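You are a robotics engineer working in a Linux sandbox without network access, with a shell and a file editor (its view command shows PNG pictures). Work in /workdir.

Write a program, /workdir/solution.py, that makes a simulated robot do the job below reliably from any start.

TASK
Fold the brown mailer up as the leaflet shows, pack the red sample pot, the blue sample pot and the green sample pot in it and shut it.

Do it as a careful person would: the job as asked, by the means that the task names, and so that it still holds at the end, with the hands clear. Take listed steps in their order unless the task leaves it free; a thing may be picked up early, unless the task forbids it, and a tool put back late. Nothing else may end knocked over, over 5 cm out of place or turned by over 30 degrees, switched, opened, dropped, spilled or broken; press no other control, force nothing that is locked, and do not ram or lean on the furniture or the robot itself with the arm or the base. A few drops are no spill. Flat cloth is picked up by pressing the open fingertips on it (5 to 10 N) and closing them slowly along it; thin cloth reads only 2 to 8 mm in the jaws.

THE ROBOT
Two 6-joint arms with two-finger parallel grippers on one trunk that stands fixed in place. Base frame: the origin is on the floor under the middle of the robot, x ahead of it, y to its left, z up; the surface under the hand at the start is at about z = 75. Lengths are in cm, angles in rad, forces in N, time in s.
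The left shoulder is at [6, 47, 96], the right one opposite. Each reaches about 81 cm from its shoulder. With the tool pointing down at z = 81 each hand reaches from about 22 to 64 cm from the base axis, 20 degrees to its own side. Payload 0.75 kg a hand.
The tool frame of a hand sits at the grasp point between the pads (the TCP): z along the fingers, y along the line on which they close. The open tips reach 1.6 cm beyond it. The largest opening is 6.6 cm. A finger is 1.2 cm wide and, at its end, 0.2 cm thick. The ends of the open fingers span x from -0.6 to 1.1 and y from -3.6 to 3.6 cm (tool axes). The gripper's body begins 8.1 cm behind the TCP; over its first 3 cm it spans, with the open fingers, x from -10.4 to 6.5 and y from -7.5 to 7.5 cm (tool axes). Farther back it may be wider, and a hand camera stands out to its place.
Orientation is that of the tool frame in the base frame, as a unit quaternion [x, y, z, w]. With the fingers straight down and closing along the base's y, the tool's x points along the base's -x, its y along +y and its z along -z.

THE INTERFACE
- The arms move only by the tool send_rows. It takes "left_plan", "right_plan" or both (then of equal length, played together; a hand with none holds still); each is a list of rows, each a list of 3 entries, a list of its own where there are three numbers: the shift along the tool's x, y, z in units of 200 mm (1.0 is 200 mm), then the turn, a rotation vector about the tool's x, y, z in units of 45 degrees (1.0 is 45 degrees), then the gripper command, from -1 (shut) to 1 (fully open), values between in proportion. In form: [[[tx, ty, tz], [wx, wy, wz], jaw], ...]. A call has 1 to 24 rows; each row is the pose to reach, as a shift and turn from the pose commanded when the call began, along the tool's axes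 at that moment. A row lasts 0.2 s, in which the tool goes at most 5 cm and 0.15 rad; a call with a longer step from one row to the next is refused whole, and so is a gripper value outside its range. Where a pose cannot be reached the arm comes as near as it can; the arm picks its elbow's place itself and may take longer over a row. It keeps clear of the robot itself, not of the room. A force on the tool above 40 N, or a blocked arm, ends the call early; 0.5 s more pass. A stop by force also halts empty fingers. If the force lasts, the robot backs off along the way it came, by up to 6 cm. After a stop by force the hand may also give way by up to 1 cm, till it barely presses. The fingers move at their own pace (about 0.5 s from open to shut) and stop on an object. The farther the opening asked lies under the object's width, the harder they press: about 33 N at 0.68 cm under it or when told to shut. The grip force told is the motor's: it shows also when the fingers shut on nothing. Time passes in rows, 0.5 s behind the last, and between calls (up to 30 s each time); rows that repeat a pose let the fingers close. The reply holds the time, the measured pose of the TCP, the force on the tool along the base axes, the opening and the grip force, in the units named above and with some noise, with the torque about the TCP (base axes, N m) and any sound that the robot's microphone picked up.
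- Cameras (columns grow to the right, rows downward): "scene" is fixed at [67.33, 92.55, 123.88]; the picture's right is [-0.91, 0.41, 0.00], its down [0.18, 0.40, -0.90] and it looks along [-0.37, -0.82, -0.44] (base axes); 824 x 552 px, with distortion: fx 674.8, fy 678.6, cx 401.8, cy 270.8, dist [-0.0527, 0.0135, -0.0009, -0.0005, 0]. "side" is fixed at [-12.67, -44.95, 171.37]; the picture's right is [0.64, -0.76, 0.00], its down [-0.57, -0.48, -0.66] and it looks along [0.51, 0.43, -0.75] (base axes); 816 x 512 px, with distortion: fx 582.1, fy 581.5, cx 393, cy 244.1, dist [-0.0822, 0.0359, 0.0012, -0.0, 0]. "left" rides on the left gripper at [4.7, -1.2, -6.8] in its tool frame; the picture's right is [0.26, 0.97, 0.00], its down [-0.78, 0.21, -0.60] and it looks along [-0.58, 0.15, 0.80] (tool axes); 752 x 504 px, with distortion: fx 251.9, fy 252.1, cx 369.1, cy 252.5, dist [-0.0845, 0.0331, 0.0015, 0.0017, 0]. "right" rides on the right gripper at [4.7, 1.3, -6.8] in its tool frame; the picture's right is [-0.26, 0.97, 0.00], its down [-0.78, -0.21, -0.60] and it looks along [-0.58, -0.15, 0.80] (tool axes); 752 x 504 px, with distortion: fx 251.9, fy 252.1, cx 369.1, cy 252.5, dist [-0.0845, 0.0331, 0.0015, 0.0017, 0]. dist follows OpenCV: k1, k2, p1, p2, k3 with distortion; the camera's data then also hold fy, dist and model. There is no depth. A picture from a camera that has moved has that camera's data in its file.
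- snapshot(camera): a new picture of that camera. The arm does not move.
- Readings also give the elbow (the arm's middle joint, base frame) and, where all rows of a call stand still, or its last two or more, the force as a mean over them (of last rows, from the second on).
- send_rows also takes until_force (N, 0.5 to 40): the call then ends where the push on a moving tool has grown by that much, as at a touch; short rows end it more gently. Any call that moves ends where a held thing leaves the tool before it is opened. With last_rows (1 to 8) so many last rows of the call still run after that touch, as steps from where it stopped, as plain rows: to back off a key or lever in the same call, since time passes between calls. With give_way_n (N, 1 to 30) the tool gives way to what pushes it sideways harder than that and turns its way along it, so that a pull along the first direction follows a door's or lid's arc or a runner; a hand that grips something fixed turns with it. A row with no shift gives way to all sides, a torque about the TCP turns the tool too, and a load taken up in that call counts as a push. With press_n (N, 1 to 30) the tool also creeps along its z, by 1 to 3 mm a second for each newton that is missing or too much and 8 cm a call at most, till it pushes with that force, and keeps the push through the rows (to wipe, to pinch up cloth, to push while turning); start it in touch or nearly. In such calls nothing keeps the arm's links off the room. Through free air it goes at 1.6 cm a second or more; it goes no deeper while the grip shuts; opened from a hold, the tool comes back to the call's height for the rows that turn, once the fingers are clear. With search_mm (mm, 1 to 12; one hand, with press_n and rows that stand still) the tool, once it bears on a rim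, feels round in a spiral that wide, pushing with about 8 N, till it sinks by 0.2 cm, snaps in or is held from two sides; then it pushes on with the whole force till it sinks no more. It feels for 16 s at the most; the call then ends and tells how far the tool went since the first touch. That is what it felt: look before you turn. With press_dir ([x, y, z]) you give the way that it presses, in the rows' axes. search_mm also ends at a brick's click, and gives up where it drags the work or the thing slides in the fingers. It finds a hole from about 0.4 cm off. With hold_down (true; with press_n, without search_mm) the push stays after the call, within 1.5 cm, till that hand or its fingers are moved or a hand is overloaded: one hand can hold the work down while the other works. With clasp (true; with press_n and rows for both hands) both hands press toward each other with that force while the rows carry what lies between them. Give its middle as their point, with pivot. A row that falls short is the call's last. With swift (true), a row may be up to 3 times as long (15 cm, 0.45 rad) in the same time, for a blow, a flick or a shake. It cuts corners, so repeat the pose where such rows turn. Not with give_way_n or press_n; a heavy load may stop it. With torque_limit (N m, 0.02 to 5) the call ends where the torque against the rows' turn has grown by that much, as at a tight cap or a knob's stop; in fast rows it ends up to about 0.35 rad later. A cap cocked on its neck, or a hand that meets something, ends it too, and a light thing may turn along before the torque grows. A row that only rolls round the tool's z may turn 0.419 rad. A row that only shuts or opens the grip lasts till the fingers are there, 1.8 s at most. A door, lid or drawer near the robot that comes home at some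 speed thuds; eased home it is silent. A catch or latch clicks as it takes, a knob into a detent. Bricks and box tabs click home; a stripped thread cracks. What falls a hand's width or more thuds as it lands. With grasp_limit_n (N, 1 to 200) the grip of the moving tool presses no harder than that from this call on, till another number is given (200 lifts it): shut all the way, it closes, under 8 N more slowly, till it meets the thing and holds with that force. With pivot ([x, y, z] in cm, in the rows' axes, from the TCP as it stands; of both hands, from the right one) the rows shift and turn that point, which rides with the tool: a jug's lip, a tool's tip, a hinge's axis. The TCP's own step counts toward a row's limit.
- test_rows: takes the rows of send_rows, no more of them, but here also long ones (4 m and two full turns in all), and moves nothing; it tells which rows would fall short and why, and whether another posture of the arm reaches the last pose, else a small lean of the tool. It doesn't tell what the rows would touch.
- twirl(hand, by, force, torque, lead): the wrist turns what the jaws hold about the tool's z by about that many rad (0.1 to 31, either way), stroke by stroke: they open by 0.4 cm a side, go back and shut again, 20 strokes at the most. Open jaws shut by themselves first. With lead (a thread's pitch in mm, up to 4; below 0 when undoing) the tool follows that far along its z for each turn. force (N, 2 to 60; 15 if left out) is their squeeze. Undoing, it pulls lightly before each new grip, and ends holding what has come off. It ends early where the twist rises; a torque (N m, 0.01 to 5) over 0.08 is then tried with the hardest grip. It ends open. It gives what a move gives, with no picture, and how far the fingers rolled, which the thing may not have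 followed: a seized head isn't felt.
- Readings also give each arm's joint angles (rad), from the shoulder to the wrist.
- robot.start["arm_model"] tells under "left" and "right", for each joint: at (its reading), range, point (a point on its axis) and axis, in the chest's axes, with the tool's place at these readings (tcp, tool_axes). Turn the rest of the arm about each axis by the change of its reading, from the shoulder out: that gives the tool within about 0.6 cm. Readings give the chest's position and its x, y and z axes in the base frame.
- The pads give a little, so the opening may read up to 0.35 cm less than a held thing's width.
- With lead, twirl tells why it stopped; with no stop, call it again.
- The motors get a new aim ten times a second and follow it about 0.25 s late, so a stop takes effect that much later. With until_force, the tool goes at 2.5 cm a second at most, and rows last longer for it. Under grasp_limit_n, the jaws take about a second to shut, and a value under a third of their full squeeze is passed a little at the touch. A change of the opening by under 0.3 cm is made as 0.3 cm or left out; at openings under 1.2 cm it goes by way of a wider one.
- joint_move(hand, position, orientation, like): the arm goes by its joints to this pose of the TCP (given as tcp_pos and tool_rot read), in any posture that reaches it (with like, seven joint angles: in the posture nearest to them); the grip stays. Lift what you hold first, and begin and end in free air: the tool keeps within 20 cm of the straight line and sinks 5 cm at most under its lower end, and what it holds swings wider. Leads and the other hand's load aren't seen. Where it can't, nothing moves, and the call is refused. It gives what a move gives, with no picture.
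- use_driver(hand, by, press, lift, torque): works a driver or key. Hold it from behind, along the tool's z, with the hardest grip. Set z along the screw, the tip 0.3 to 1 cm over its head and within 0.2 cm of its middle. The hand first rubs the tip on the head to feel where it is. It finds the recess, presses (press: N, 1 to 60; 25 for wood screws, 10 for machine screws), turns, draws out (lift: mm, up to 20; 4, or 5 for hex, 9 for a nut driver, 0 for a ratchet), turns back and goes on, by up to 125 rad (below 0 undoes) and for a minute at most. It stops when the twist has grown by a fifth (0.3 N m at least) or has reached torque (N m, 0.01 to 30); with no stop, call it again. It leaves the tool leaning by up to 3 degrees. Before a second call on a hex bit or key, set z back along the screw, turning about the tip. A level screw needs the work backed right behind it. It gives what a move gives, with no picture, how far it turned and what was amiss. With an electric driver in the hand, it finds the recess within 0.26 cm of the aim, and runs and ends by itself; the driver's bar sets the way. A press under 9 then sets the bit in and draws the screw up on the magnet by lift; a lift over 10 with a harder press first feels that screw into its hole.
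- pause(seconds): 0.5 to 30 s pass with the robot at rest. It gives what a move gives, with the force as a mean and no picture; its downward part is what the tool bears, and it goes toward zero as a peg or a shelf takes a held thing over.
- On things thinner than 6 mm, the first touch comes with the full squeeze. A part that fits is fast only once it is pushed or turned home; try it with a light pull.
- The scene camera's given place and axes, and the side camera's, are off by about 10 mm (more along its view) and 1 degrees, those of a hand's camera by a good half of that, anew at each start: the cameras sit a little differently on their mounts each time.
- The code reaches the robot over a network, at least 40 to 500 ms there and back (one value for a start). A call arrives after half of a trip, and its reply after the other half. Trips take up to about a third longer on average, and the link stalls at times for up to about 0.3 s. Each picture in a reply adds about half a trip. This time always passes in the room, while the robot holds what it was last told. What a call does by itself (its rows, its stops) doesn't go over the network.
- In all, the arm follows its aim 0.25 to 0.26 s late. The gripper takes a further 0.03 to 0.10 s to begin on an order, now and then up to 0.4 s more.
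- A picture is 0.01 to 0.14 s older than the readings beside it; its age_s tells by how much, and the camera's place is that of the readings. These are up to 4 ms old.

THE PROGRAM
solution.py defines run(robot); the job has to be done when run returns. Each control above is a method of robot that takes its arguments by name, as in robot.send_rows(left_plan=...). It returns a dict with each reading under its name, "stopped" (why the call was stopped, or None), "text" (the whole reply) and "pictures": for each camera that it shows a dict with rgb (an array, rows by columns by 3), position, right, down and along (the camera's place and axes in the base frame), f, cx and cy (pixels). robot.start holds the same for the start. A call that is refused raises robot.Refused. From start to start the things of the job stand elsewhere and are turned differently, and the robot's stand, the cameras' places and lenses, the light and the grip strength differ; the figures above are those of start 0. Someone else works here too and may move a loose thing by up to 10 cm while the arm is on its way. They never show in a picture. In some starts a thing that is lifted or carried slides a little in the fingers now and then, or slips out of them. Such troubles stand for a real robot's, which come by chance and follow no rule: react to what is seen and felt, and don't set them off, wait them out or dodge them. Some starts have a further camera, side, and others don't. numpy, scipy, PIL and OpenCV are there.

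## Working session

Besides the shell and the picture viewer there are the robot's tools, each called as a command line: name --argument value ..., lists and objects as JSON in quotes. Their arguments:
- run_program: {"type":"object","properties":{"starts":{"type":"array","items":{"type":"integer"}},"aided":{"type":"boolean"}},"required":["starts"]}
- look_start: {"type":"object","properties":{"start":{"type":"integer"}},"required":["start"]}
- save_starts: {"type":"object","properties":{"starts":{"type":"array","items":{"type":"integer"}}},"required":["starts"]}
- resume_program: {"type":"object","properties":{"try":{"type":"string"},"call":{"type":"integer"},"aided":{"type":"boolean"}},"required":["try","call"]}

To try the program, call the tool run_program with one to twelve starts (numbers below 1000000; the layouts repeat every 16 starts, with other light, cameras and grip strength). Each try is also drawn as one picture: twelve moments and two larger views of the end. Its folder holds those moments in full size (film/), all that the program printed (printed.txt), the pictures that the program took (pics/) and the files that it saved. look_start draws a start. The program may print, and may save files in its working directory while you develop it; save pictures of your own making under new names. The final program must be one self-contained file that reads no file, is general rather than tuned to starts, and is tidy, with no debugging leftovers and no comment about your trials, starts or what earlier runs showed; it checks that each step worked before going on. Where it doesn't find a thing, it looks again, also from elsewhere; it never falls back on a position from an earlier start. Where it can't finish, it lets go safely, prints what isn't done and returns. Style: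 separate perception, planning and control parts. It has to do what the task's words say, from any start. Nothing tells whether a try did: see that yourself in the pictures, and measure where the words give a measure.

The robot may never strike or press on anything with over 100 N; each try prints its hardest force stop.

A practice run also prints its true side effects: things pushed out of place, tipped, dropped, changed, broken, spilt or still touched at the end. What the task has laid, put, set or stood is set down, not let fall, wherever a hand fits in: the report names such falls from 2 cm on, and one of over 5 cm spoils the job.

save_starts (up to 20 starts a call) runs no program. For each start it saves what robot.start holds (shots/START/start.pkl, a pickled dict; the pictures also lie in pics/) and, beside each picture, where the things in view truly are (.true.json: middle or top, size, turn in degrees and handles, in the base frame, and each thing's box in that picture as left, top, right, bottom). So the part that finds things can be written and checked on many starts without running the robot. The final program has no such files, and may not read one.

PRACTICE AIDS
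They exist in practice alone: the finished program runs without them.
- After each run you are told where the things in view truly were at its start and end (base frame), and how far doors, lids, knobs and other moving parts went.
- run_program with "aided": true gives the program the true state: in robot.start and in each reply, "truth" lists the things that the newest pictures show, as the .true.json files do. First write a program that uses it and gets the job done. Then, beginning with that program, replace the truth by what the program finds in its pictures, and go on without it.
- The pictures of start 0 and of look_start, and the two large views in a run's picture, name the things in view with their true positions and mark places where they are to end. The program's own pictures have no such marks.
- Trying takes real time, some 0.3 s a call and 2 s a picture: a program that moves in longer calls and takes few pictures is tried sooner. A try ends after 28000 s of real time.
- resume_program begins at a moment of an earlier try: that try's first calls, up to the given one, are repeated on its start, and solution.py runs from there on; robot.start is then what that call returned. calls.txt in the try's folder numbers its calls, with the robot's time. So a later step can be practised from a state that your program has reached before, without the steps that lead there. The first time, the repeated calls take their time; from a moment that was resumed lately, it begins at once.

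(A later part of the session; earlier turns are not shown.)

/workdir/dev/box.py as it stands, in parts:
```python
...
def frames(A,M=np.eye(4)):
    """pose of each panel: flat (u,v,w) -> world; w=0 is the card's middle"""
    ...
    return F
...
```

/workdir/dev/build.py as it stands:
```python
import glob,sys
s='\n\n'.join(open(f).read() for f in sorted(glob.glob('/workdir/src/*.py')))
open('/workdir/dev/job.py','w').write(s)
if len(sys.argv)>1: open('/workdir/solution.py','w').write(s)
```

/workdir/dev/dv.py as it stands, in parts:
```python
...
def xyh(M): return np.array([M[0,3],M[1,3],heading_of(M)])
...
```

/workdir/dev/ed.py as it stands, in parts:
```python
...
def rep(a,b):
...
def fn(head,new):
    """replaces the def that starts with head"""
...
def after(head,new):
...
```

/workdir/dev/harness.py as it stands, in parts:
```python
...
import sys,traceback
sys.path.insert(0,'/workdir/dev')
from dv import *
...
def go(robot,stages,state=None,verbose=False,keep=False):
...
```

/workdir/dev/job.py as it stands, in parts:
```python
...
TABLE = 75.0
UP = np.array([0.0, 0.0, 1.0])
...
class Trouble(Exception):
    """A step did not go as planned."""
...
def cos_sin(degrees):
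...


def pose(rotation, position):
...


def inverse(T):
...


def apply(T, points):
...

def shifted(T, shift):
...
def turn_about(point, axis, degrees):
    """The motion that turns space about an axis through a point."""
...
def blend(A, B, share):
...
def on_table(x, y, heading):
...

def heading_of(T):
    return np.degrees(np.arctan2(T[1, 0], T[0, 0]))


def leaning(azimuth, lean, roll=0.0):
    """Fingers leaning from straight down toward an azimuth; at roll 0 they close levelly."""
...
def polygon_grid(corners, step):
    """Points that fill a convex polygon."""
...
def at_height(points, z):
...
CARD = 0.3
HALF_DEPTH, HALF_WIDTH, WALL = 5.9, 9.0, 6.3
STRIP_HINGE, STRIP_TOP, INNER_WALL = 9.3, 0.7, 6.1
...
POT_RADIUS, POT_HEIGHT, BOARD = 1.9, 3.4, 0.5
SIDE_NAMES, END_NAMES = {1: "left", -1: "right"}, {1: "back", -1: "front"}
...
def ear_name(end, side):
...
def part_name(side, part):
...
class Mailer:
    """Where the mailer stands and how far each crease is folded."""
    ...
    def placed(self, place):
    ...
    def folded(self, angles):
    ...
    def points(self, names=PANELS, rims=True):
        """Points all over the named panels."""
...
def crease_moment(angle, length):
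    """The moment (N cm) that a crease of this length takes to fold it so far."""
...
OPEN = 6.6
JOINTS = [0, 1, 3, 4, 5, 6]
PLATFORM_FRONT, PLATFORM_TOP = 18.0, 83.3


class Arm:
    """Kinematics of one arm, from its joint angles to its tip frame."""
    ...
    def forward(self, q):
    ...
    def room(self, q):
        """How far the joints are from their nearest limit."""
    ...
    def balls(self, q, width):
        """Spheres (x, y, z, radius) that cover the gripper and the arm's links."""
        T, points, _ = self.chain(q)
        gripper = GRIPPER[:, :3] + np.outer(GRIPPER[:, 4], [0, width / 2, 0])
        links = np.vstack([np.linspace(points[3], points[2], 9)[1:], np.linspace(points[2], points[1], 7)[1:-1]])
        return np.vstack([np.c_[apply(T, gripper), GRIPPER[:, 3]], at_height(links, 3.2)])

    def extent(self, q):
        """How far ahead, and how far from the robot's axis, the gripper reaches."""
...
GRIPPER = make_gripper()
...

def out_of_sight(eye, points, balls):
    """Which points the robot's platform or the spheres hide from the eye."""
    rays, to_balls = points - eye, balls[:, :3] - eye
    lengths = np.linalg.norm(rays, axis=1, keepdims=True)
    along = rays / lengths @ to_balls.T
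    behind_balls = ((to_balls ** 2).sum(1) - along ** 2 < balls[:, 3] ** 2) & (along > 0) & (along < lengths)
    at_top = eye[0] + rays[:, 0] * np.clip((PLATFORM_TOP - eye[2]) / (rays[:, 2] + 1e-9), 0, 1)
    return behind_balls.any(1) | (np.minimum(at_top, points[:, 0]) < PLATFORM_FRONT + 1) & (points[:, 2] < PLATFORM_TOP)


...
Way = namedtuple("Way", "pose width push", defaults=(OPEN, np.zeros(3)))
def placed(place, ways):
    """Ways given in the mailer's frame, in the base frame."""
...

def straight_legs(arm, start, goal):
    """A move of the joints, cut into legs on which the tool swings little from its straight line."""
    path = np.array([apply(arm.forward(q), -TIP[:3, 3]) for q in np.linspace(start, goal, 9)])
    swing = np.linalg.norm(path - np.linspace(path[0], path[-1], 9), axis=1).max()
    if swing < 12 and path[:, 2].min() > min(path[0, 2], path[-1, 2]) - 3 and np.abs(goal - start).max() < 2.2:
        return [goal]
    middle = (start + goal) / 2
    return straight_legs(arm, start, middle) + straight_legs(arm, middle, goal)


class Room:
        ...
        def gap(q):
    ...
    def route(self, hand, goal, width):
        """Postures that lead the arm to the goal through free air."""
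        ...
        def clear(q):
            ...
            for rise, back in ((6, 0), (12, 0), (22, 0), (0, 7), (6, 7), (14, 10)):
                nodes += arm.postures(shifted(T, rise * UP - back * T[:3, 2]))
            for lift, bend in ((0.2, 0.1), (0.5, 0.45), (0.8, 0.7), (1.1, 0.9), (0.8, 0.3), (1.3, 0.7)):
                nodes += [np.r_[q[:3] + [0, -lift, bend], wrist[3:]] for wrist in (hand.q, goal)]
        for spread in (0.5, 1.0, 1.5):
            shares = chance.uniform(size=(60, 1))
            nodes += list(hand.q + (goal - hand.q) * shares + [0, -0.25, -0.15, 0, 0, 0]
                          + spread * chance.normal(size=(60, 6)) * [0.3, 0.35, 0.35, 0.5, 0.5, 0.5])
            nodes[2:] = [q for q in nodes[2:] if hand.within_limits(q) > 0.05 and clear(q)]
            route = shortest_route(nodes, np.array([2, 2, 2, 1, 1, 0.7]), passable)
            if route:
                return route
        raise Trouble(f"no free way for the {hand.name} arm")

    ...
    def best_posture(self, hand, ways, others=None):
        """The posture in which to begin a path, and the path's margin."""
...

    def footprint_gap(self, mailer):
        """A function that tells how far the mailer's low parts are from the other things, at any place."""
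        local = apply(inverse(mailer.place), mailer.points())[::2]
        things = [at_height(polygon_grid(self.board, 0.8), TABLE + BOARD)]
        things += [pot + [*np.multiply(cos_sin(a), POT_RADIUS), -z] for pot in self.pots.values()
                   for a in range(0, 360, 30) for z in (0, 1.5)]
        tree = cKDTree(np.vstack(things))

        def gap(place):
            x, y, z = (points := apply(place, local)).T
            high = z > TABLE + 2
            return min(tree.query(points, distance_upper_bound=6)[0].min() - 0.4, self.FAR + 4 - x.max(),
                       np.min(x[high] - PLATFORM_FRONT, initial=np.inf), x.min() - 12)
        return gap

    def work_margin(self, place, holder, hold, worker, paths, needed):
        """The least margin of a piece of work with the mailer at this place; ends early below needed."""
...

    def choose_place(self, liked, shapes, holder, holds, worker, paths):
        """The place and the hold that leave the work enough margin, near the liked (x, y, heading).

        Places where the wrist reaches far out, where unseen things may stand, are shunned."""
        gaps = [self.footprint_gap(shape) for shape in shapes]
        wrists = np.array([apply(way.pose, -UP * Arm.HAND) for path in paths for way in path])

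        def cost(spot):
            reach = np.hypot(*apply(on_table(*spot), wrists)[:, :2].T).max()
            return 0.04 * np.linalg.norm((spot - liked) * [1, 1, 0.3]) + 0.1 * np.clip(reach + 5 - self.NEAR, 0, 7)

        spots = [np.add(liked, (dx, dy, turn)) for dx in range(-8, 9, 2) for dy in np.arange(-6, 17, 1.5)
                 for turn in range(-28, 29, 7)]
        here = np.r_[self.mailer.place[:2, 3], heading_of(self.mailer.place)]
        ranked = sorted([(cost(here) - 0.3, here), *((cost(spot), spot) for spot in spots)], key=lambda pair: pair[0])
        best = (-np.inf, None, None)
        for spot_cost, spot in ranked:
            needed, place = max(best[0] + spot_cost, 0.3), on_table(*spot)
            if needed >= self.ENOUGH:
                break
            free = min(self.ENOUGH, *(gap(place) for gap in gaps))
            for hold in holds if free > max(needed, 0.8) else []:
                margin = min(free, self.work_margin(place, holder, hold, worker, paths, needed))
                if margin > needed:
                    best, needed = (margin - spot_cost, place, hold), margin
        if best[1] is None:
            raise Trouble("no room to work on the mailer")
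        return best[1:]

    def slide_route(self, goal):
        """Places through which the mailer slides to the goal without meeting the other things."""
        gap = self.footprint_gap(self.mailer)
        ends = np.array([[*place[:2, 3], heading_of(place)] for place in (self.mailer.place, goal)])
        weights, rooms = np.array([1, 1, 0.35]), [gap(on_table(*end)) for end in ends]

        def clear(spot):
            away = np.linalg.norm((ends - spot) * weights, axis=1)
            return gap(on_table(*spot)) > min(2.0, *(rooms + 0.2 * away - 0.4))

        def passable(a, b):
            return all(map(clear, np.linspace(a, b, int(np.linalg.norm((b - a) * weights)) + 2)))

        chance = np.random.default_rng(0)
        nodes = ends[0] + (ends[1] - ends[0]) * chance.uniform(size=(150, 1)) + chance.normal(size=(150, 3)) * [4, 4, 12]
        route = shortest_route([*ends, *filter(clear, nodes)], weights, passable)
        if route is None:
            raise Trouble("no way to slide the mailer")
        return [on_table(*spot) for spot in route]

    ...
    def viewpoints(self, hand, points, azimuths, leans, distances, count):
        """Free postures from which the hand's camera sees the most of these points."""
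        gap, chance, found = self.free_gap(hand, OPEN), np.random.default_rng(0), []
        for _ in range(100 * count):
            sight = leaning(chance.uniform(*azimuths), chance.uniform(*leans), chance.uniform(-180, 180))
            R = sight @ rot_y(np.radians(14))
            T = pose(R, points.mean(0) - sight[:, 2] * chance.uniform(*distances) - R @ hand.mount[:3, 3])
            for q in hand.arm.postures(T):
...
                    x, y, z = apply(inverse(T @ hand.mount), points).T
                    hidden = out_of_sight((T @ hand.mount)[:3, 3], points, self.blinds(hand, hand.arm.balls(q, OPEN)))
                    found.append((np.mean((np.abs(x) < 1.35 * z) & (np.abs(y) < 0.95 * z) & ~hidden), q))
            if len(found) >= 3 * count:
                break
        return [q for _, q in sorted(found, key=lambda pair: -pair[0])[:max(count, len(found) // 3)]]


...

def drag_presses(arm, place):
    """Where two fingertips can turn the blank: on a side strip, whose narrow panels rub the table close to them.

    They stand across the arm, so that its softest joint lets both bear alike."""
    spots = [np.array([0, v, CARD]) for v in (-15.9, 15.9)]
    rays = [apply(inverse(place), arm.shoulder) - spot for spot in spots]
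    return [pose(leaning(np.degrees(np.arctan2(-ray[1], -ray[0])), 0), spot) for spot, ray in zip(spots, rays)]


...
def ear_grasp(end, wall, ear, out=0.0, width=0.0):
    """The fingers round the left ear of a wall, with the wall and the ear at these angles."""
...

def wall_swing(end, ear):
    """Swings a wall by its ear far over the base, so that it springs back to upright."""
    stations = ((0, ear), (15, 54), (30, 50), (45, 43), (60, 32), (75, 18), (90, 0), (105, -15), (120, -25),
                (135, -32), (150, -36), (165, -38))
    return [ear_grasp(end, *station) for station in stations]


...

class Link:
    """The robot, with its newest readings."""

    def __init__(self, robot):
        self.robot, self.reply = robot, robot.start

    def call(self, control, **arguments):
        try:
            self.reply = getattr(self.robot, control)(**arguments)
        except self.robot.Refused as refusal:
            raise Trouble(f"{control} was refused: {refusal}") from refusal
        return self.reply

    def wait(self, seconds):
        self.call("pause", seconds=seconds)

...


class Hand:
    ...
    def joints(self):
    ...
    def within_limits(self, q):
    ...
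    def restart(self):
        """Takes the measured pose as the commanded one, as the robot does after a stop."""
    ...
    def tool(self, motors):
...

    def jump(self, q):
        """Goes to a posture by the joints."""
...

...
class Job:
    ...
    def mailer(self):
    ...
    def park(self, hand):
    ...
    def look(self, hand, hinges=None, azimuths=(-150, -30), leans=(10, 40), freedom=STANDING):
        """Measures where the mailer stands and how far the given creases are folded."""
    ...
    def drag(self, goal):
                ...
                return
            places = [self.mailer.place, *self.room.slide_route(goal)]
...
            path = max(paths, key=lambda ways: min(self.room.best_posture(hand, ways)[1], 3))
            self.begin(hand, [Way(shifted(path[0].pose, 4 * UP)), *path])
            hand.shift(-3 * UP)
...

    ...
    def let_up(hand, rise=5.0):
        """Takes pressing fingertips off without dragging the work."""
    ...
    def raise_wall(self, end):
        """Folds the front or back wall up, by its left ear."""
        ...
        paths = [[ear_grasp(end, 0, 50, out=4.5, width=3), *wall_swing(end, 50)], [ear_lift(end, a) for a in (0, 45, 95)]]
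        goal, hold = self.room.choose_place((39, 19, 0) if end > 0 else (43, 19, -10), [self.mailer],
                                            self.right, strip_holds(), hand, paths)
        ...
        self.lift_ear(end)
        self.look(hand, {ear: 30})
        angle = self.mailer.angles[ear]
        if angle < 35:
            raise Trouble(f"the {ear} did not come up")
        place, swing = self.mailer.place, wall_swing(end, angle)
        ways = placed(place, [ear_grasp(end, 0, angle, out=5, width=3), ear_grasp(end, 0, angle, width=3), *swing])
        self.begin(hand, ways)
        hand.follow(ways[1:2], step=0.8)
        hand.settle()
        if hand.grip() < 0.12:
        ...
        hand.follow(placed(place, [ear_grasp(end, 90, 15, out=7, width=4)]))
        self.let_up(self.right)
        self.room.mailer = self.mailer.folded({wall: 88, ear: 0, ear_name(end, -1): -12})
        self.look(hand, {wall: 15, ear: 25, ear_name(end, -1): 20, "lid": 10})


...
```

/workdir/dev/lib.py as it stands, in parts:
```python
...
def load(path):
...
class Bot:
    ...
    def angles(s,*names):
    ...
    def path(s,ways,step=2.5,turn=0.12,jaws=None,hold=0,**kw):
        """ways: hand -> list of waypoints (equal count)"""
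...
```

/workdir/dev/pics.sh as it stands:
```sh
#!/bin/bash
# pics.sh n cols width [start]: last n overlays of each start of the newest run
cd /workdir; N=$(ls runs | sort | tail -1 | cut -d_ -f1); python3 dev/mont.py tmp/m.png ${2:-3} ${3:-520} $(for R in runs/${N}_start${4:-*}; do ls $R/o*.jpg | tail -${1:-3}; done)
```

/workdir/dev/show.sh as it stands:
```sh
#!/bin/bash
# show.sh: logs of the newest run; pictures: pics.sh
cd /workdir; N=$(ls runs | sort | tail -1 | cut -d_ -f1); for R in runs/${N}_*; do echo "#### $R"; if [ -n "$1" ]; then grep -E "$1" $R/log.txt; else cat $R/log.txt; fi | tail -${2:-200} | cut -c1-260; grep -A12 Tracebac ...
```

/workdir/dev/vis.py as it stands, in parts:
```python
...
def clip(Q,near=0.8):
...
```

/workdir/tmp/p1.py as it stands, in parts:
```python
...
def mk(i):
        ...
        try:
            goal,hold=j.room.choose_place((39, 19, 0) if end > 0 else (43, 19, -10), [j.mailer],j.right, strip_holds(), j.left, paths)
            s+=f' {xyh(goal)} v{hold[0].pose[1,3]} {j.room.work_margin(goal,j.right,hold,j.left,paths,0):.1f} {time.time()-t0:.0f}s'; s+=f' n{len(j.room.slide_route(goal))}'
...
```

resume_program --try "030_start0" --call 57 --aided true

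```text
start 0: the program ran to its end; ended at 173 s after 66 calls; force stops 0; side effects: mailer right inner is still touched; picture: runs/035_start0/film.png
truly, at the start (base frame, cm): brown mailer middle [29.0, 29.6, 75.1], turned -120.0 degrees; red sample pot middle [24.1, -0.9, 77.2], turned -91.0 degrees; brown mailer inside top [29.3, 29.4, 75.3], turned -120.0 degrees; blue sample pot middle [31.6, -1.0, 77.2], turned -91.0 degrees; green sample pot middle [39.1, -1.2, 77.2], turned -91.0 degrees; sample board middle [31.6, -1.0, 75.2], turned -91.0 degrees; brown mailer left outer wall middle [35.2, 40.4, 75.1], turned to -0.0 degrees (shut 90.0, open 0.0); brown mailer right lid wing middle [39.3, 11.4, 75.1], turned to 0.0 degrees (shut 90.0, open 0.0); brown mailer left wall top middle [36.9, 43.4, 75.1], turned to 0.0 degrees (shut 90.0, open 0.0); brown mailer left back ear middle [42.5, 35.2, 75.1], turned to 0.0 degrees (shut 90.0, open 0.0); brown mailer left inner wall middle [38.6, 46.4, 75.1], turned to 0.0 degrees (shut 90.0, open 0.0); brown mailer left front ear middle [27.0, 44.1, 75.1], turned to -0.0 degrees (shut 90.0, open 0.0); brown mailer back wall middle [36.8, 25.0, 75.1], turned to -0.0 degrees (shut 90.0, open 0.0); brown mailer right back ear middle [30.9, 15.0, 75.1], turned to 0.0 degrees (shut 90.0, open 0.0); brown mailer front wall middle [21.1, 34.0, 75.1], turned to 0.0 degrees (shut 90.0, open 0.0); old toothbrush middle [43.0, -21.0, 75.8], turned -86.0 degrees
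truly, at the end (base frame, cm): brown mailer middle [40.2, 27.6, 75.2], turned -93.0 degrees; red sample pot middle [24.1, -0.9, 77.2], turned -91.0 degrees; brown mailer inside top [40.6, 27.6, 75.3], turned -93.0 degrees; blue sample pot middle [31.6, -1.0, 77.2], turned -91.0 degrees; green sample pot middle [39.1, -1.2, 77.2], turned -91.0 degrees; brown mailer right inner wall middle [39.2, 8.2, 75.1], turned to 0.7 degrees (shut 90.0, open 0.0); brown mailer right wall top middle [39.4, 11.6, 75.1], turned to -0.6 degrees (shut 90.0, open 0.0); brown mailer right outer wall middle [39.6, 15.1, 75.2], turned to -0.0 degrees (shut 90.0, open 0.0); sample board middle [31.6, -1.0, 75.2], turned -91.0 degrees; brown mailer right front ear middle [30.7, 16.5, 75.2], turned to 0.1 degrees (shut 90.0, open 0.0); brown mailer right back ear middle [48.5, 15.5, 75.2], turned to 0.2 degrees (shut 90.0, open 0.0); brown mailer right lid wing middle [57.6, 16.2, 75.2], turned to 0.2 degrees (shut 90.0, open 0.0); brown mailer front wall middle [31.2, 28.1, 75.2], turned to 0.1 degrees (shut 90.0, open 0.0); brown mailer back wall middle [49.2, 27.1, 75.2], turned to -0.1 degrees (shut 90.0, open 0.0); brown mailer left back ear middle [49.6, 37.6, 77.4], turned to 57.0 degrees (shut 90.0, open 0.0); blue cold water paddle middle [70.0, 34.8, 95.0], turned to -0.0 degrees (shut 0.0, open 20.0)
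truly, parts that move: brown mailer left outer wall turns from 90 (shut) to 0 (open) degrees: -0 at the start, -0 to -0 on the way, 0 at the end; brown mailer right lid wing turns from 90 (shut) to 0 (open) degrees: 0 at the start, 0 to 0.2 on the way, 0.2 at the end; brown mailer left wall top turns from 90 (shut) to 0 (open) degrees: 0 at the start, 0 to 0.5 on the way, 0.4 at the end; brown mailer left back ear turns from 90 (shut) to 0 (open) degrees: 0 at the start, 0 to 99.8 on the way, 57 at the end; brown mailer left inner wall turns from 90 (shut) to 0 (open) degrees: 0 at the start, -0.3 to 0.1 on the way, -0.2 at the end; brown mailer left front ear turns from 90 (shut) to 0 (open) degrees: -0 at the start, -0 to 0.1 on the way, 0.1 at the end; brown mailer back wall turns from 90 (shut) to 0 (open) degrees: -0 at the start, -0.1 to -0 on the way, -0.1 at the end; brown mailer right back ear turns from 90 (shut) to 0 (open) degrees: 0 at the start, 0 to 0.2 on the way, 0.2 at the end
```

```bash
cd /workdir; dev/show.sh
```

```text
#### runs/035_start0
  place [39. 28.  0.]
  [59] shift l tip [-0.2 15.8  1.1] err [0.2 0.1 0.2] felt [-1. -0.  7.] w 6.6
  [60] shift l tip [-0.2 15.8  0.1] err [ 0.2  0.1 -0.1] felt [ 1.  1. -1.] w 6.6
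  [61] shift l tip [-0.2 15.8  0.1] err [ 0.2  0.1 -0.4] felt [ 2.  1. -8.] w 6.58
  [62] shift l tip [-0.1 15.9  0.1] err [ 0.1  0.  -0. ] felt [  0.   0. -18.] w 6.57
  [64] drag l tip [ 1.5 17.4  0.1] err [0.4 0.3 0. ] felt [  1.   1. -14.] w 6.58
  [65] shift l tip [ 2.  17.7  0.1] err [ 0.4  0.3 -0. ] felt [  1.   1. -14.] w 6.57
  [66] let_up l tip [ 1.9 17.7  0.1] err [ 0.  -0.1 -0. ] felt [ -0.  -0. -16.] w 6.6
  [67] change l tip [ 2.3 17.8  0.3] err [-0.3 -0.1 -0.2] felt [  0.   0. -10.] w 6.6
  [68] shift l tip [ 2.2 17.7  5. ] err [-0.2 -0.1  0. ] felt [  1.   0. -11.] w 6.6
  [71] fit#1 m=0.93 e=24 [37.6 27.8 -6.4]  | TRUE [36.2, 28.7] -15.0 tilt0 
  [71] fit#2 m=1.00 e=200 [ 35.6  28.6 -15.4]  | TRUE [36.2, 28.7] -15.0 tilt0 
  [73] shift l tip [ -0.1 -15.9   1.2] err [ 0.1 -0.   0.1] felt [-0.  0.  3.] w 6.6
  [74] shift l tip [ -0.2 -15.8   0. ] err [ 0.2 -0.1 -0. ] felt [ 1. -1. -0.] w 6.6
  [75] shift l tip [ -0.1 -15.9   0. ] err [ 0.1  0.  -0.4] felt [ 1. -1. -3.] w 6.6
  [76] shift l tip [ -0.2 -15.9  -0.1] err [0.2 0.  0.1] felt [  0.   0. -17.] w 6.58
  [77] drag l tip [  7.1 -15.   -0.1] err [ 0.5 -0.1  0.1] felt [  2.  -1. -20.] w 6.58
  [78] shift l tip [  7.6 -15.2  -0.1] err [0.6 0.1 0.1] felt [  2.  -1. -19.] w 6.58
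  [79] let_up l tip [  7.5 -15.1  -0.1] err [ 0.  -0.1 -0. ] felt [  0.  -0. -18.] w 6.58
  [80] change l tip [  7.6 -15.2   0. ] err [-0.1  0.  -0.1] felt [ 0. -0. -2.] w 6.6
  [81] shift l tip [  7.5 -15.2   4.2] err [ 0.  -0.   0.6] felt [-0.  0. -1.] w 6.6
  [84] fit#3 m=1.00 e=233 [40.1 27.8 -3.2]  | TRUE [40.5, 27.9] -3.0 tilt0 
  [86] shift l tip [ -0.  -15.9   1.1] err [ 0.  -0.   0.2] felt [-1.  1.  5.] w 6.6
  [87] shift l tip [ -0.1 -15.8   0. ] err [ 0.1 -0.1 -0. ] felt [ 0. -0.  2.] w 6.6
  [88] shift l tip [ -0.  -15.8  -0.1] err [ 0.  -0.1 -0.3] felt [ 0. -0.  0.] w 6.6
  [89] shift l tip [  0.  -15.8  -0.1] err [-0.  -0.1  0. ] felt [  0.  -0. -18.] w 6.58
  [90] drag l tip [ -0.6 -15.2  -0.1] err [ 0.4 -0.5 -0. ] felt [  2.  -2. -18.] w 6.58
  [91] shift l tip [ -0.1 -15.6  -0.1] err [ 0.3 -0.6  0. ] felt [  2.  -2. -16.] w 6.58
  [92] let_up l tip [ -0.1 -15.6  -0.1] err [-0.  0. -0.] felt [  0.  -0. -20.] w 6.58
  [93] change l tip [  0.1 -15.8   0.3] err [-0.3  0.2 -0.4] felt [  1.  -1. -11.] w 6.6
  [94] shift l tip [ -0.  -15.7   4.4] err [-0.1  0.1  0.5] felt [ 0. -0. -8.] w 6.6
  [97] fit#4 m=1.00 e=229 [39.5 28.  -2. ]  | TRUE [40.0, 28.2] -2.0 tilt0 
  [99] pin r tip [ -0.1 -19.5   1.4] err [ 0.1  0.  -0.1] felt [-0. -1.  1.] w 6.6
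  [100] shift r tip [ -0.1 -19.4   0.2] err [ 0.1 -0.1 -0.2] felt [-0. -0.  0.] w 6.6
  [101] shift r tip [ -0.1 -19.4   0.2] err [ 0.1 -0.1 -0.6] felt [ 1.  1. -1.] w 6.6
  [102] shift r tip [ -0.2 -19.7   0.1] err [0.2 0.2 0.1] felt [-1. -4. -8.] w 6.55
  [105] fit#5 m=1.00 e=221 [39.5 27.9 -1.9]  | TRUE [40.0, 28.0] -2.0 tilt0 
  [107] lift_ear l tip [ 8.4 11.9  1.5] err [-0.1 -0.   0.1] felt [-0. -0. -1.] w 6.6
  [108] shift l tip [ 8.  11.8  0.3] err [ 0.3  0.  -0. ] felt [-1.  0.  1.] w 6.58
  [109] shift l tip [ 8.1 11.9  0.3] err [ 0.2 -0.  -0.4] felt [ 0. -0. -2.] w 6.58
  [110] shift l tip [ 7.9 12.   0.3] err [ 0.4 -0.2 -0. ] felt [ 0. -0.  0.] w 6.6
  [111] shift l tip [ 8.2 10.7  0.5] err [ 0.1  0.2 -0.2] felt [-1. -2. -2.] w 6.6
  [113] lift_ear l tip [8.2 4.1 5.9] err [ 0.   0.9 -0.6] felt [-1.  0.  1.] w 6.57
  [115] lift_ear l tip [8.2 8.9 4.8] err [ 0.  -0.  -0.2] felt [ 1. -0. -1.] w 6.6
  [116] shift l tip [ 7.9 10.9  4.4] err [ 0.3 -0.1  0.2] felt [ 0. -0. -0.] w 6.6
  [117] shift l tip [ 8.  11.  10.3] err [ 0.2 -0.1  0.3] felt [-1.  0.  2.] w 6.6
  [120] fit#6 m=1.00 e=242 [39.8 27.4 -2.9] lbe=57 | TRUE [40.2, 27.6] -3.0 tilt0 lbe=57
  [121] change l tip [ 4.9  6.7 24.7] err [-0.1  0.  -0.1] felt [ 0. -0. -1.] w 3.0
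FAILED G["verbose"]=True; j.raise_wall(1) Trouble('joint_move was refused: it found no way there; nothing moved') ['raise_wall:1381', 'begin:1213', 'travel:1206', 'jump:1110', 'call:1010']
   TRUE [40.2, 27.6] -3.0 tilt0 lbe=57
```

```bash
cd /workdir; tail -3 runs/035_start0/calls.txt | cut -c1-400; cat > tmp/p3.py <<'EOF'
from p1 import *
j=pickle.load(open('/workdir/runs/035_start0/fail.pkl','rb'))[0]; L=j.left; a=j.mailer.angles['left back ear']
ways=placed(j.mailer.place,[ear_grasp(1,0,a,out=5,width=3),*wall_swing(1,a)])
q,m=j.room.best_posture(L,ways); print(L.q,L.tip()[:3,3],q,m,L.arm.extent(q),L.offsets); t0=time.time()
for p in j.room.route(L,q,3):
    print(p,L.arm.forward(p)[:3,3],L.arm.extent(p))
    for l in straight_legs(L.arm,L.q,p): print('  leg',l,L.arm.forward(l)[:3,3])
    L.q=p
print(L.arm.limits.ravel())
EOF
cd tmp; python3 p3.py; grep -h "joint_move" ../runs/02[3-7]*/calls.txt | cut -c1-300 | head
```

```text
120 170.7 s snapshot
121 172.2 s send_rows
122 172.8 s snapshot
[ 0.25  0.25  1.41  0.14  1.55 -0.27] [45.07 33.85 99.66] [-0.04  0.92  1.11 -2.7  -1.74  2.82] 0.26133428522005886 [66.74 81.49] [ 0.01  0.02 -0.01 -0.02  0.03  0.01]
[ 0.36  0.11  1.19 -1.02 -0.02  1.27] [ 60.94  25.88 138.85] [61.   66.41]
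  leg [ 0.36  0.11  1.19 -1.02 -0.02  1.27] [ 60.94  25.88 138.85]
[-0.04  0.72  1.21 -2.7  -1.74  2.82] [48.15 39.76 87.71] [65.45 79.93]
  leg [ 0.16  0.41  1.2  -1.86 -0.88  2.04] [ 63.51  21.66 114.14]
  leg [-0.04  0.72  1.21 -2.7  -1.74  2.82] [48.15 39.76 87.71]
[-0.04  0.92  1.11 -2.7  -1.74  2.82] [48.61 39.77 80.91] [66.74 81.49]
  leg [-0.04  0.92  1.11 -2.7  -1.74  2.82] [48.61 39.77 80.91]
[-3.05  3.05 -1.82  1.22  0.03  3.11 -3.05  3.05 -1.83  2.2  -3.05  3.05]
28 47.5 s joint_move
28 47.5 s joint_move
73 110.7 s joint_move
28 47.5 s joint_move
28 47.5 s joint_move
75 174.9 s joint_move
90 206.7 s joint_move
28 47.5 s joint_move
75 174.9 s joint_move
90 206.7 s joint_move
```

```bash
cd /workdir; cat > tmp/e1.py <<'EOF'
import sys; sys.path.insert(0,'/workdir/dev')
from ed import *
rep('''    middle = (start + goal) / 2
    return straight_legs''','''    middle = halfway(start, goal)
    return straight_legs''')
rep('''def straight_legs(arm, start, goal):''','''def halfway(start, goal):
    """A posture near the middle between two in which the wrist is not stretched out."""
    return max((start + (goal - start) * share for share in (0.5, 0.4, 0.6, 0.3, 0.7)),
               key=lambda q: min(abs(q[4]), BENT_WRIST))


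def straight_legs(arm, start, goal):''')
rep("JOINTS = [0, 1, 3, 4, 5, 6]\n","JOINTS = [0, 1, 3, 4, 5, 6]\nBENT_WRIST = 0.3\n")
rep("if hand.within_limits(q) > 0.05 and clear(q)]","if hand.within_limits(q) > 0.05 and abs(q[4]) > BENT_WRIST and clear(q)]")
rep("if hand.within_limits(q) > 0.08 and hand.arm.extent(q)[1] < self.NEAR and gap(q) > 3.5:",
"if (hand.within_limits(q) > 0.08 and abs(q[4]) > BENT_WRIST and hand.arm.extent(q)[1] < self.NEAR\n                        and gap(q) > 3.5):")
rep('''class Link:
''','''class Refusal(Trouble):
    """The robot did not take an order."""


class Link:
''')
rep('''raise Trouble(f"{control} was refused''','''raise Refusal(f"{control} was refused''')
fn('    def jump(self, q):','''
    def jump(self, q, splits=2):
        """Goes to a posture by the joints."""
        drift = np.sign(q - self.q)
        motors = np.clip(q - self.offsets + self.SAG + self.PLAY * drift, *(self.arm.limits + [0.02, -0.02]).T)
        T = self.tool(motors)
        try:
            reply = self.link.call("joint_move", hand=self.name, position=T[:3, 3].tolist(),
                                   orientation=Rotation.from_matrix(T[:3, :3]).as_quat().tolist(),
                                   like=np.insert(motors, 2, 0.0).tolist())
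        except Refusal:
            if not splits:
                raise
            self.jump(halfway(self.q, q), splits - 1)
            return self.jump(q, splits - 1)
        self.q, self.loaded, self.motors, self.way = q, q, motors, Way(self.arm.forward(q), self.way.width)
        self.bias, self.drift = self.SAG.copy(), drift
        if reply["stopped"] or np.abs(self.joints() - q).max() > 0.15:
            self.restart()
            raise Trouble(f"the {self.name} arm did not get to its posture")
''')
rep('''        self.look(hand, {ear: 30})
        angle = self.mailer.angles[ear]
        if angle < 35:
            raise Trouble(f"the {ear} did not come up")
''','''        self.look(hand, {ear: 30})
        self.swing_wall(end)

    def swing_wall(self, end):
        hand, wall, ear = self.left, END_NAMES[end], ear_name(end, 1)
        angle = self.mailer.angles[ear]
        if angle < 35:
            raise Trouble(f"the {ear} did not come up")
''')
EOF
python3 tmp/e1.py && python3 dev/build.py; cat > solution.py <<'EOF'
import sys; sys.path.insert(0,'/workdir/dev')
from harness import *
def run(robot):
    go(robot,['G["verbose"]=True; j.swing_wall(1)','G["verbose"]=False;j.raise_wall(-1)'],state='/workdir/runs/035_start0/fail.pkl',keep=True)
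EOF
```

```text
(no output)
```

resume_program --try "035_start0" --call 121 --aided true

```text
start 0: the program ran to its end; ended at 253 s after 31 calls; force stops 0; side effects: none; picture: runs/036_start0/film.png
truly, at the start (base frame, cm): brown mailer middle [29.0, 29.6, 75.1], turned -120.0 degrees; red sample pot middle [24.1, -0.9, 77.2], turned -91.0 degrees; brown mailer inside top [29.3, 29.4, 75.3], turned -120.0 degrees; blue sample pot middle [31.6, -1.0, 77.2], turned -91.0 degrees; green sample pot middle [39.1, -1.2, 77.2], turned -91.0 degrees; sample board middle [31.6, -1.0, 75.2], turned -91.0 degrees; brown mailer left outer wall middle [35.2, 40.4, 75.1], turned to -0.0 degrees (shut 90.0, open 0.0); brown mailer right lid wing middle [39.3, 11.4, 75.1], turned to 0.0 degrees (shut 90.0, open 0.0); brown mailer left wall top middle [36.9, 43.4, 75.1], turned to 0.0 degrees (shut 90.0, open 0.0); brown mailer left back ear middle [42.5, 35.2, 75.1], turned to 0.0 degrees (shut 90.0, open 0.0); brown mailer left inner wall middle [38.6, 46.4, 75.1], turned to 0.0 degrees (shut 90.0, open 0.0); brown mailer left front ear middle [27.0, 44.1, 75.1], turned to -0.0 degrees (shut 90.0, open 0.0); brown mailer back wall middle [36.8, 25.0, 75.1], turned to -0.0 degrees (shut 90.0, open 0.0); brown mailer right back ear middle [30.9, 15.0, 75.1], turned to 0.0 degrees (shut 90.0, open 0.0); brown mailer front wall middle [21.1, 34.0, 75.1], turned to 0.0 degrees (shut 90.0, open 0.0); old toothbrush middle [43.0, -21.0, 75.8], turned -86.0 degrees
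truly, at the end (base frame, cm): brown mailer middle [40.4, 27.1, 75.1], turned -94.0 degrees; red sample pot middle [24.1, -0.9, 77.2], turned -91.0 degrees; brown mailer inside top [40.8, 27.1, 75.3], turned -94.0 degrees; blue sample pot middle [31.6, -1.0, 77.2], turned -91.0 degrees; green sample pot middle [39.1, -1.2, 77.2], turned -91.0 degrees; brown mailer right inner wall middle [39.2, 7.7, 75.1], turned to 0.2 degrees (shut 90.0, open 0.0); brown mailer right wall top middle [39.4, 11.1, 75.2], turned to -0.3 degrees (shut 90.0, open 0.0); brown mailer right outer wall middle [39.7, 14.6, 75.2], turned to 0.0 degrees (shut 90.0, open 0.0); brown mailer tuck flap middle [47.6, 26.6, 95.7], turned to 0.0 degrees (shut 90.0, open 0.0); brown mailer right back ear middle [46.5, 15.2, 78.1], turned to -15.6 degrees (shut 90.0, open 0.0); brown mailer right lid wing middle [46.4, 16.2, 87.2], turned to -0.7 degrees (shut 90.0, open 0.0); sample board middle [31.6, -1.0, 75.2], turned -91.0 degrees; brown mailer right front ear middle [30.8, 16.0, 75.2], turned to 0.7 degrees (shut 90.0, open 0.0); brown mailer lid middle [47.1, 26.7, 87.2], turned to -0.8 degrees (shut 90.0, open 0.0); brown mailer left lid wing middle [47.7, 37.2, 87.2], turned to 0.1 degrees (shut 90.0, open 0.0); brown mailer back wall middle [46.5, 26.7, 78.3], turned to 86.8 degrees (shut 90.0, open 0.0)
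truly, parts that move: brown mailer left outer wall turns from 90 (shut) to 0 (open) degrees: -0 at the start, -0 to 1.1 on the way, 0.1 at the end; brown mailer right lid wing turns from 90 (shut) to 0 (open) degrees: 0 at the start, -0.7 to 0.5 on the way, -0.7 at the end; brown mailer left wall top turns from 90 (shut) to 0 (open) degrees: 0 at the start, 0 to 0.5 on the way, 0.4 at the end; brown mailer left back ear turns from 90 (shut) to 0 (open) degrees: 0 at the start, -33.3 to 99.8 on the way, 5.8 at the end; brown mailer left inner wall turns from 90 (shut) to 0 (open) degrees: 0 at the start, -0.3 to 0.1 on the way, -0.1 at the end; brown mailer left front ear turns from 90 (shut) to 0 (open) degrees: -0 at the start, -0 to 1.2 on the way, 1.2 at the end; brown mailer back wall turns from 90 (shut) to 0 (open) degrees: -0 at the start, -0.1 to 91.6 on the way, 86.8 at the end; brown mailer right back ear turns from 90 (shut) to 0 (open) degrees: 0 at the start, -31.4 to 0.2 on the way, -15.6 at the end
```

```bash
cd /workdir; dev/show.sh
```

```text
#### runs/036_start0
  [126] swing_wal l tip [ 8.1 10.   1.9] err [ 0.1  0.1 -0.1] felt [ 2. -0. -1.] w 3.0
  [127] change l tip [ 8.2 10.1  1.5] err [ 0.  -0.   0.2] felt [-1. -0.  0.] w 3.0
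  [128] change l tip [ 8.1 10.1  1.6] err [ 0.1 -0.   0.1] felt [-0. -0. -0.] w 3.0
  [129] change l tip [ 8.3 10.1  1.7] err [-0.1 -0.   0. ] felt [0. 0. 0.] w 3.0
  [130] change l tip [ 8.2 10.1  1.7] err [-0.  -0.1  0. ] felt [0. 0. 0.] w 0.18
  [130] grip l tip [ 8.2 10.1  1.7] err [-0.  -0.1  0. ] felt [0. 0. 0.] w 0.18
  [133] swing_wal l tip [ 4.4 10.8  2.3] err [-0.4 -0.3 -0.4] felt [-1. -0.  1.] w 0.49
  [136] swing_wal l tip [ 4.9 10.7  2.5] err [ 0.  -0.  -0.1] felt [-0.  0.  1.] w 0.18
  [138] swing_wal l tip [ 5.6 10.8  2.7] err [-0.2  0.  -0.2] felt [-1.  1.  4.] w 0.18
  [139] change l tip [ 5.5 10.8  2.6] err [-0.1  0.  -0.2] felt [-1.  1.  2.] w 3.98
  [140] swing_wal l tip [ 3.7 17.5  2.7] err [-0.1  0.1 -0.2] felt [-1.  1.  2.] w 3.98
  [141] let_up r tip [ -0.2 -20.    0.2] err [ 0.   0.4 -0. ] felt [  1.   1. -14.] w 6.58
  [142] change r tip [  0.  -19.1   1.3] err [-0.2 -0.5 -1.1] felt [ 1.  2. -4.] w 6.6
  [143] shift r tip [ -0.5 -19.8   4.2] err [0.3 0.2 1. ] felt [-1. -3.  5.] w 6.6
  [144] change l tip [ 3.8 17.6  2.6] err [-0.2 -0.  -0.2] felt [-1.  0.  2.] w 6.58
  [150] fit#1 m=1.00 e=222 [40.  27.2 -3.5] back=87 lbe=6 rbe=-10 | TRUE [40.4, 27.1] -4.0 tilt0 back=87 lbe=6 rbe=-16
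== G["verbose"]=True; j.swing_wall(1) done: call 151 t=252 cpu=1
  place [ 43.  28. -17.]
FAILED G["verbose"]=False;j.raise_wall(-1) Trouble('the left arm has no room for its path') ['raise_wall:1390', 'drag:1342', 'begin:1231']
   TRUE [40.4, 27.1] -4.0 tilt0 back=87 lbe=6 rbe=-16
```

```bash
cd /workdir
cat > tmp/e1.py <<'EOF'
import sys; sys.path.insert(0,'/workdir/dev')
from ed import *
after('def wall_swing(end, ear):','''
def tipping(side, angle=14):
    """The motion that raises one side of the mailer about the opposite edge of its base."""
    return turn_about(np.array([0, -side * STRIP_HINGE, 0]), [side, 0, 0], angle)


def approach(way, distance):
    """A way and the one before it, from which the fingers come straight on."""
    return [way._replace(pose=shifted(way.pose, -distance * way.pose[:3, 2]), push=np.zeros(3)), way]


def wall_holds(side):
    """Ways for the hand on this side to take the front wall between its fingers."""
    return [approach(Way(pose(leaning(-90 * side, lean, roll), [-HALF_DEPTH, v * side, 2.8]), 3.5), 6.5)
            for v, lean, roll in ((3.5, 25, 180), (4.0, 33, 180), (4.0, 40, 0))]


def ear_push(end, side, angle, lean):
    """One fingertip pushes an ear in, while the other keeps behind the ear's wall."""
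    outward, inward, (c, s) = np.array([0, side, 0.0]), np.array([-end, 0, 0.0]), cos_sin(angle)
    radius = 3.2
    offset = radius * s + np.interp(angle, [70, 110], [-0.35, 0.2])
    width = max(1.4, offset + np.interp(angle, [100, 135], [1.0, 0.3]))
    tip = np.array([HALF_DEPTH * end, HALF_WIDTH * side, 2.7]) + outward * radius * c + inward * (offset - width / 2)
    push = crease_moment(max(angle, 0), 5.6) / radius * (inward * max(c, 0) - outward * s)
    return Way(pose(leaning(-90 * side, lean), tip), width, push)


def ear_fold(end, side, lean=60):
    """Pushes an ear in and pinches it against its wall, so that it springs back to square."""
    ways = [ear_push(end, side, angle, lean) for angle in range(-45, 151, 15)]
    return [*approach(ways[0], 5), *ways[1:], ways[-1]._replace(width=1.4, push=np.zeros(3))]


def strip_shape(side, outer, inner):
    """The creases of a side strip whose outer and inner walls have turned by these angles from flat."""
    return {part_name(side, "outer"): outer, part_name(side, "top"): (inner - outer) / 2,
            part_name(side, "inner"): (inner - outer) / 2}


def on_inner_wall(side, outer, inner, u, radius):
    """A point on the face of the inner wall that lay on the table, and the way in which it is pushed."""
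    frame = Mailer(np.eye(4), strip_shape(side, outer, inner)).frames[part_name(side, "inner")]
    return apply(frame, [u, side * (STRIP_HINGE + WALL + STRIP_TOP + radius), -CARD / 2]), frame[:3, 2]


def strip_raise(side, lean=70):
    """Shut fingers go under a side strip and bend it up over the base."""
    ways = []
    for outer, inner in ((-6, -6), (8, 10), (20, 27), (35, 48), (50, 70), (65, 92), (78, 112), (90, 132), (92, 155)):
        point, onward = on_inner_wall(side, outer, inner, -1.5, 4.2)
        tip = point - onward * np.interp(inner, [0, 60], [1.8, 0.3])
        ways.append(Way(pose(leaning(-90 * side, lean), tip), 0.0, onward * crease_moment(max(outer, 0), 12) / 10.5))
    return [ways[0]._replace(pose=shifted(ways[0].pose, [0, 4.5 * side, 0.5])), *ways]


def roll_push(side, outer, inner):
    """One fingertip pushes the inner wall over, while the other keeps outside the outer wall."""
    point, onward = on_inner_wall(side, outer, inner, 0.3, 4.0)
    point = point - onward * np.interp(inner, [80, 120, 180], [0.8, 0.2, 0])
    width = max(1.4 if inner < 200 else 0, STRIP_HINGE - point[1] * side + np.interp(inner, [180, 215], [0.9, 0.25]))
    push = onward * np.interp(inner, [80, 130, 180, 200], [0, 1.8, 3, 3.5]) if inner <= 200 else -3.5 * UP
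    return Way(pose(leaning(0, 30), point + [0, side * width / 2, 0]), width, push)


def strip_roll(side):
    """Rolls a raised side strip over the ears and pinches it till its tabs lock."""
    stations = ((45, 60), (60, 85), (75, 110), (85, 135), (90, 160), (90, 180), (90, 200), (90, 215), (90, 230),
                (90, 245), (90, 260), (90, 270))
    ways = [roll_push(side, *station) for station in stations]
    return [ways[0]._replace(pose=shifted(ways[0].pose, [-1, 2 * side, 4])), *ways]
''')
fn('    def footprint_gap(self, mailer):','''
    def footprint_gap(self, angles):
        """A function that tells how far the mailer, so folded, is from the other things at any place."""
        local = Mailer(np.eye(4), angles).points()[::2]
        things = [at_height(polygon_grid(self.board, 0.8), TABLE + BOARD)]
        things += [pot + [*np.multiply(cos_sin(a), POT_RADIUS), -z] for pot in self.pots.values()
                   for a in range(0, 360, 30) for z in (0, 1.5)]
        tree = cKDTree(np.vstack(things))

        def gap(place):
            x, y, z = (points := apply(place, local)).T
            high = z > TABLE + 2
            return min(tree.query(points, distance_upper_bound=6)[0].min() - 0.4, self.FAR + 4 - x.max(),
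                       np.min(x[high] - PLATFORM_FRONT, initial=np.inf), x.min() - 12)
        return gap
''')
rep("def choose_place(self, liked, shapes, holder, holds, worker, paths):","def choose_place(self, liked, shapes, holder, holds, worker, paths, tilt=np.eye(4)):")
rep("wrists = np.array([apply(way.pose, -UP * Arm.HAND) for","wrists = np.array([apply(tilt @ way.pose, -UP * Arm.HAND) for")
rep("needed, place = max(best[0] + spot_cost, 0.3), on_table(*spot)","needed, place = max(best[0] + spot_cost, 0.3), on_table(*spot) @ tilt")
rep("here = np.r_[self.mailer.place[:2, 3], heading_of(self.mailer.place)]","here = spot_of(self.mailer.place)")
after('def heading_of(T):','''
def spot_of(T):
    return np.r_[T[:2, 3], heading_of(T)]
''')
rep('''    def slide_route(self, goal):
        """Places through which the mailer slides to the goal without meeting the other things."""
        gap = self.footprint_gap(self.mailer)
        ends = np.array([[*place[:2, 3], heading_of(place)] for place in (self.mailer.place, goal)])
        weights, rooms = np.array([1, 1, 0.35]), [gap(on_table(*end)) for end in ends]
''','''    def slide_route(self, goal):
        """Places through which the mailer slides to the goal without meeting the other things.

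        It goes tipped as it is at that end of the way at which it is tipped more."""
        gap, tipped = self.footprint_gap(self.mailer.angles), min(self.mailer.place, goal, key=lambda T: T[2, 2])
        tilt = inverse(on_table(*spot_of(tipped))) @ tipped
        ends = np.array([spot_of(place) for place in (self.mailer.place, goal)])
        weights, rooms = np.array([1, 1, 0.35]), [gap(on_table(*end) @ tilt) for end in ends]
''')
rep("return gap(on_table(*spot)) > min(2.0,","return gap(on_table(*spot) @ tilt) > min(2.0,")
rep("return [on_table(*spot) for spot in route]","return [on_table(*spot) @ tilt for spot in (ends[0], *route)]")
rep("places = [self.mailer.place, *self.room.slide_route(goal)]","places = self.room.slide_route(goal)")
rep("(43, 19, -10), [self.mailer],","(43, 19, -10), [self.mailer.angles],")
rep('''        self.let_up(self.right)
        self.room.mailer = self.mailer.folded({wall: 88''','''        self.let_up(self.right)
        self.park(self.right)
        self.room.mailer = self.mailer.folded({wall: 88''')
rep('''def drag_presses(arm, place):''','''def card_gap(ways, angles):
    """How far the gripper, but for its fingertips, keeps from the mailer's raised panels."""
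    card = Mailer(np.eye(4), angles).points()
    tree = cKDTree(np.vstack([card[card[:, 2] > 1], -100 * UP]))
    balls = np.vstack([gripper_balls(way.pose, way.width) for way in ways])
    return (tree.query(balls[:, :3])[0] - balls[:, 3])[balls[:, 3] > 0.6].min() - CARD / 2


def drag_presses(arm, place):''')
rep("spots = [np.array([0, v, CARD]) for v in (-15.9, 15.9)]","spots = [np.array([u, v, CARD]) for u in (0, -1.8) for v in (-15.9, 15.9)]")
rep('''        gripper = GRIPPER[:, :3] + np.outer(GRIPPER[:, 4], [0, width / 2, 0])
''','')
rep("np.vstack([np.c_[apply(T, gripper), GRIPPER[:, 3]], at_height(links, 3.2)])","np.vstack([gripper_balls(T, width), at_height(links, 3.2)])")
rep('''def out_of_sight(''','''def gripper_balls(T, width):
    return np.c_[apply(T, GRIPPER[:, :3] + np.outer(GRIPPER[:, 4], [0, width / 2, 0])), GRIPPER[:, 3]]


def out_of_sight(''')
rep('''            paths = [[Way(place @ press) for place in places] for press in drag_presses(hand.arm, blend(places[0], goal, 0.5))]
            path = max(paths, key=lambda ways: min(self.room.best_posture(hand, ways)[1], 3))
''','''            press = max(drag_presses(hand.arm, blend(places[0], goal, 0.5)), key=lambda press: min(
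                self.room.best_posture(hand, [Way(place @ press) for place in places])[1],
                card_gap([Way(press)], self.mailer.angles), self.room.ENOUGH))
            path = [Way(place @ press) for place in places]
''')
EOF
python3 tmp/e1.py && python3 dev/build.py; sed -i 's/\[j.mailer\]/[j.mailer.angles]/' tmp/p1.py; cat > tmp/p4.py <<'EOF'
from p1 import *
W={'back':88,'front':88}
def ears(side,a): return {ear_name(e,side):a for e in (1,-1)}
for i in (0,1,2,4,6,8,10):
    j=mk(i); s=f'{i}'; A=W|ears(-1,-14); j.room.mailer=Mailer(on_table(43,28,-17),A)
    for side in (-1,1):
        worker,holder=j.hands[SIDE_NAMES[side]],j.hands[SIDE_NAMES[-side]]
        t0=time.time()
        try:
            paths=[ear_fold(1,side),ear_fold(-1,side),strip_raise(side)]
            g,hold=j.room.choose_place((37,17.5,5) if side<0 else (38,16,0),[A],holder,wall_holds(-side),worker,paths,tipping(side))
            s+=f' | {xyh(g).round(0)} {np.degrees(np.arccos(-hold[0].pose[2,2])):.0f} {j.room.work_margin(g,holder,hold,worker,paths,0):.1f}'
            A=A|ears(side,88)|strip_shape(side,50,75); paths=[strip_roll(side)]
            g,hold=j.room.choose_place((34,17.3,15) if side<0 else (38,16,0),[A],holder,[hold],worker,paths)
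            s+=f' {xyh(g).round(0)} {j.room.work_margin(g,holder,hold,worker,paths,0):.1f} {time.time()-t0:.0f}s'
            A=A|strip_shape(side,90,270)
        except Trouble as e: s+=f' {e} {time.time()-t0:.0f}s'
    print(s,flush=True)
for side in (-1,):
    print([round(card_gap([w],W|ears(side,90)|ears(-side,90)|strip_shape(side,90,270)),1) for w in strip_roll(side)])
    print([round(card_gap([w],W|ears(side,90)),1) for w in strip_raise(side)])
    for e in (1,-1): print([round(card_gap([w],W|{ear_name(e,side):150}),1) for w in ear_fold(e,side)])
    print([round(card_gap(h,W),1) for h in wall_holds(side)])
EOF
cd tmp; python3 p4.py
```

```text
0 | [35. 24. -9.] 25 0.8 [36. 17. 15.] 1.5 19s | [38. 17. 14.] 25 2.0 [38. 16.  0.] 1.5 0s
1 | [39. 16.  5.] 25 1.5 [36. 17. 15.] 1.5 1s | [38. 13.  7.] 25 3.5 [38. 16.  0.] 1.5 0s
2 | [37. 18. -9.] 25 1.5 [36. 17. 15.] 1.5 2s | [38. 17. 14.] 25 2.0 [38. 16.  0.] 1.5 0s
4 | [37. 18.  5.] 25 1.6 [36. 17. 15.] 1.5 0s | [38. 13.  7.] 25 3.5 [38. 16.  0.] 1.5 0s
6 | [39. 19. -9.] 25 1.4 [36. 17. 15.] 1.5 6s | [38. 13.  7.] 25 3.5 [38. 16.  0.] 1.5 0s
8 | [37. 22. -9.] 25 1.2 [34. 17.  8.] 1.5 13s | [38. 17. 14.] 25 2.0 [38. 16.  0.] 1.5 0s
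10 | [37. 16.  5.] 25 1.7 [36. 17. 15.] 1.5 0s | [36. 14.  7.] 25 2.5 [38. 16.  0.] 1.5 0s
[np.float64(8.4), np.float64(6.5), np.float64(5.8), np.float64(5.7), np.float64(4.8), np.float64(3.9), np.float64(2.5), np.float64(1.1), np.float64(0.2), np.float64(-0.0), np.float64(-0.0), np.float64(-0.0), np.float64(-0.1)]
[np.float64(17.6), np.float64(13.2), np.float64(13.4), np.float64(12.5), np.float64(10.0), np.float64(7.9), np.float64(6.6), np.float64(4.5), np.float64(1.9), np.float64(0.7)]
[np.float64(5.0), np.float64(2.8), np.float64(3.1), np.float64(3.4), np.float64(3.6), np.float64(3.6), np.float64(3.4), np.float64(3.0), np.float64(2.6), np.float64(2.0), np.float64(1.5), np.float64(1.0), np.float64(0.3), np.float64(-0.2), np.float64(-0.5), np.float64(-0.5)]
[np.float64(8.4), np.float64(4.0), np.float64(4.3), np.float64(4.5), np.float64(4.6), np.float64(4.6), np.float64(4.4), np.float64(3.9), np.float64(3.3), np.float64(2.6), np.float64(1.8), np.float64(1.1), np.float64(0.3), np.float64(-0.2), np.float64(-0.1), np.float64(-0.5)]
[np.float64(1.2), np.float64(1.2), np.float64(0.2)]
```

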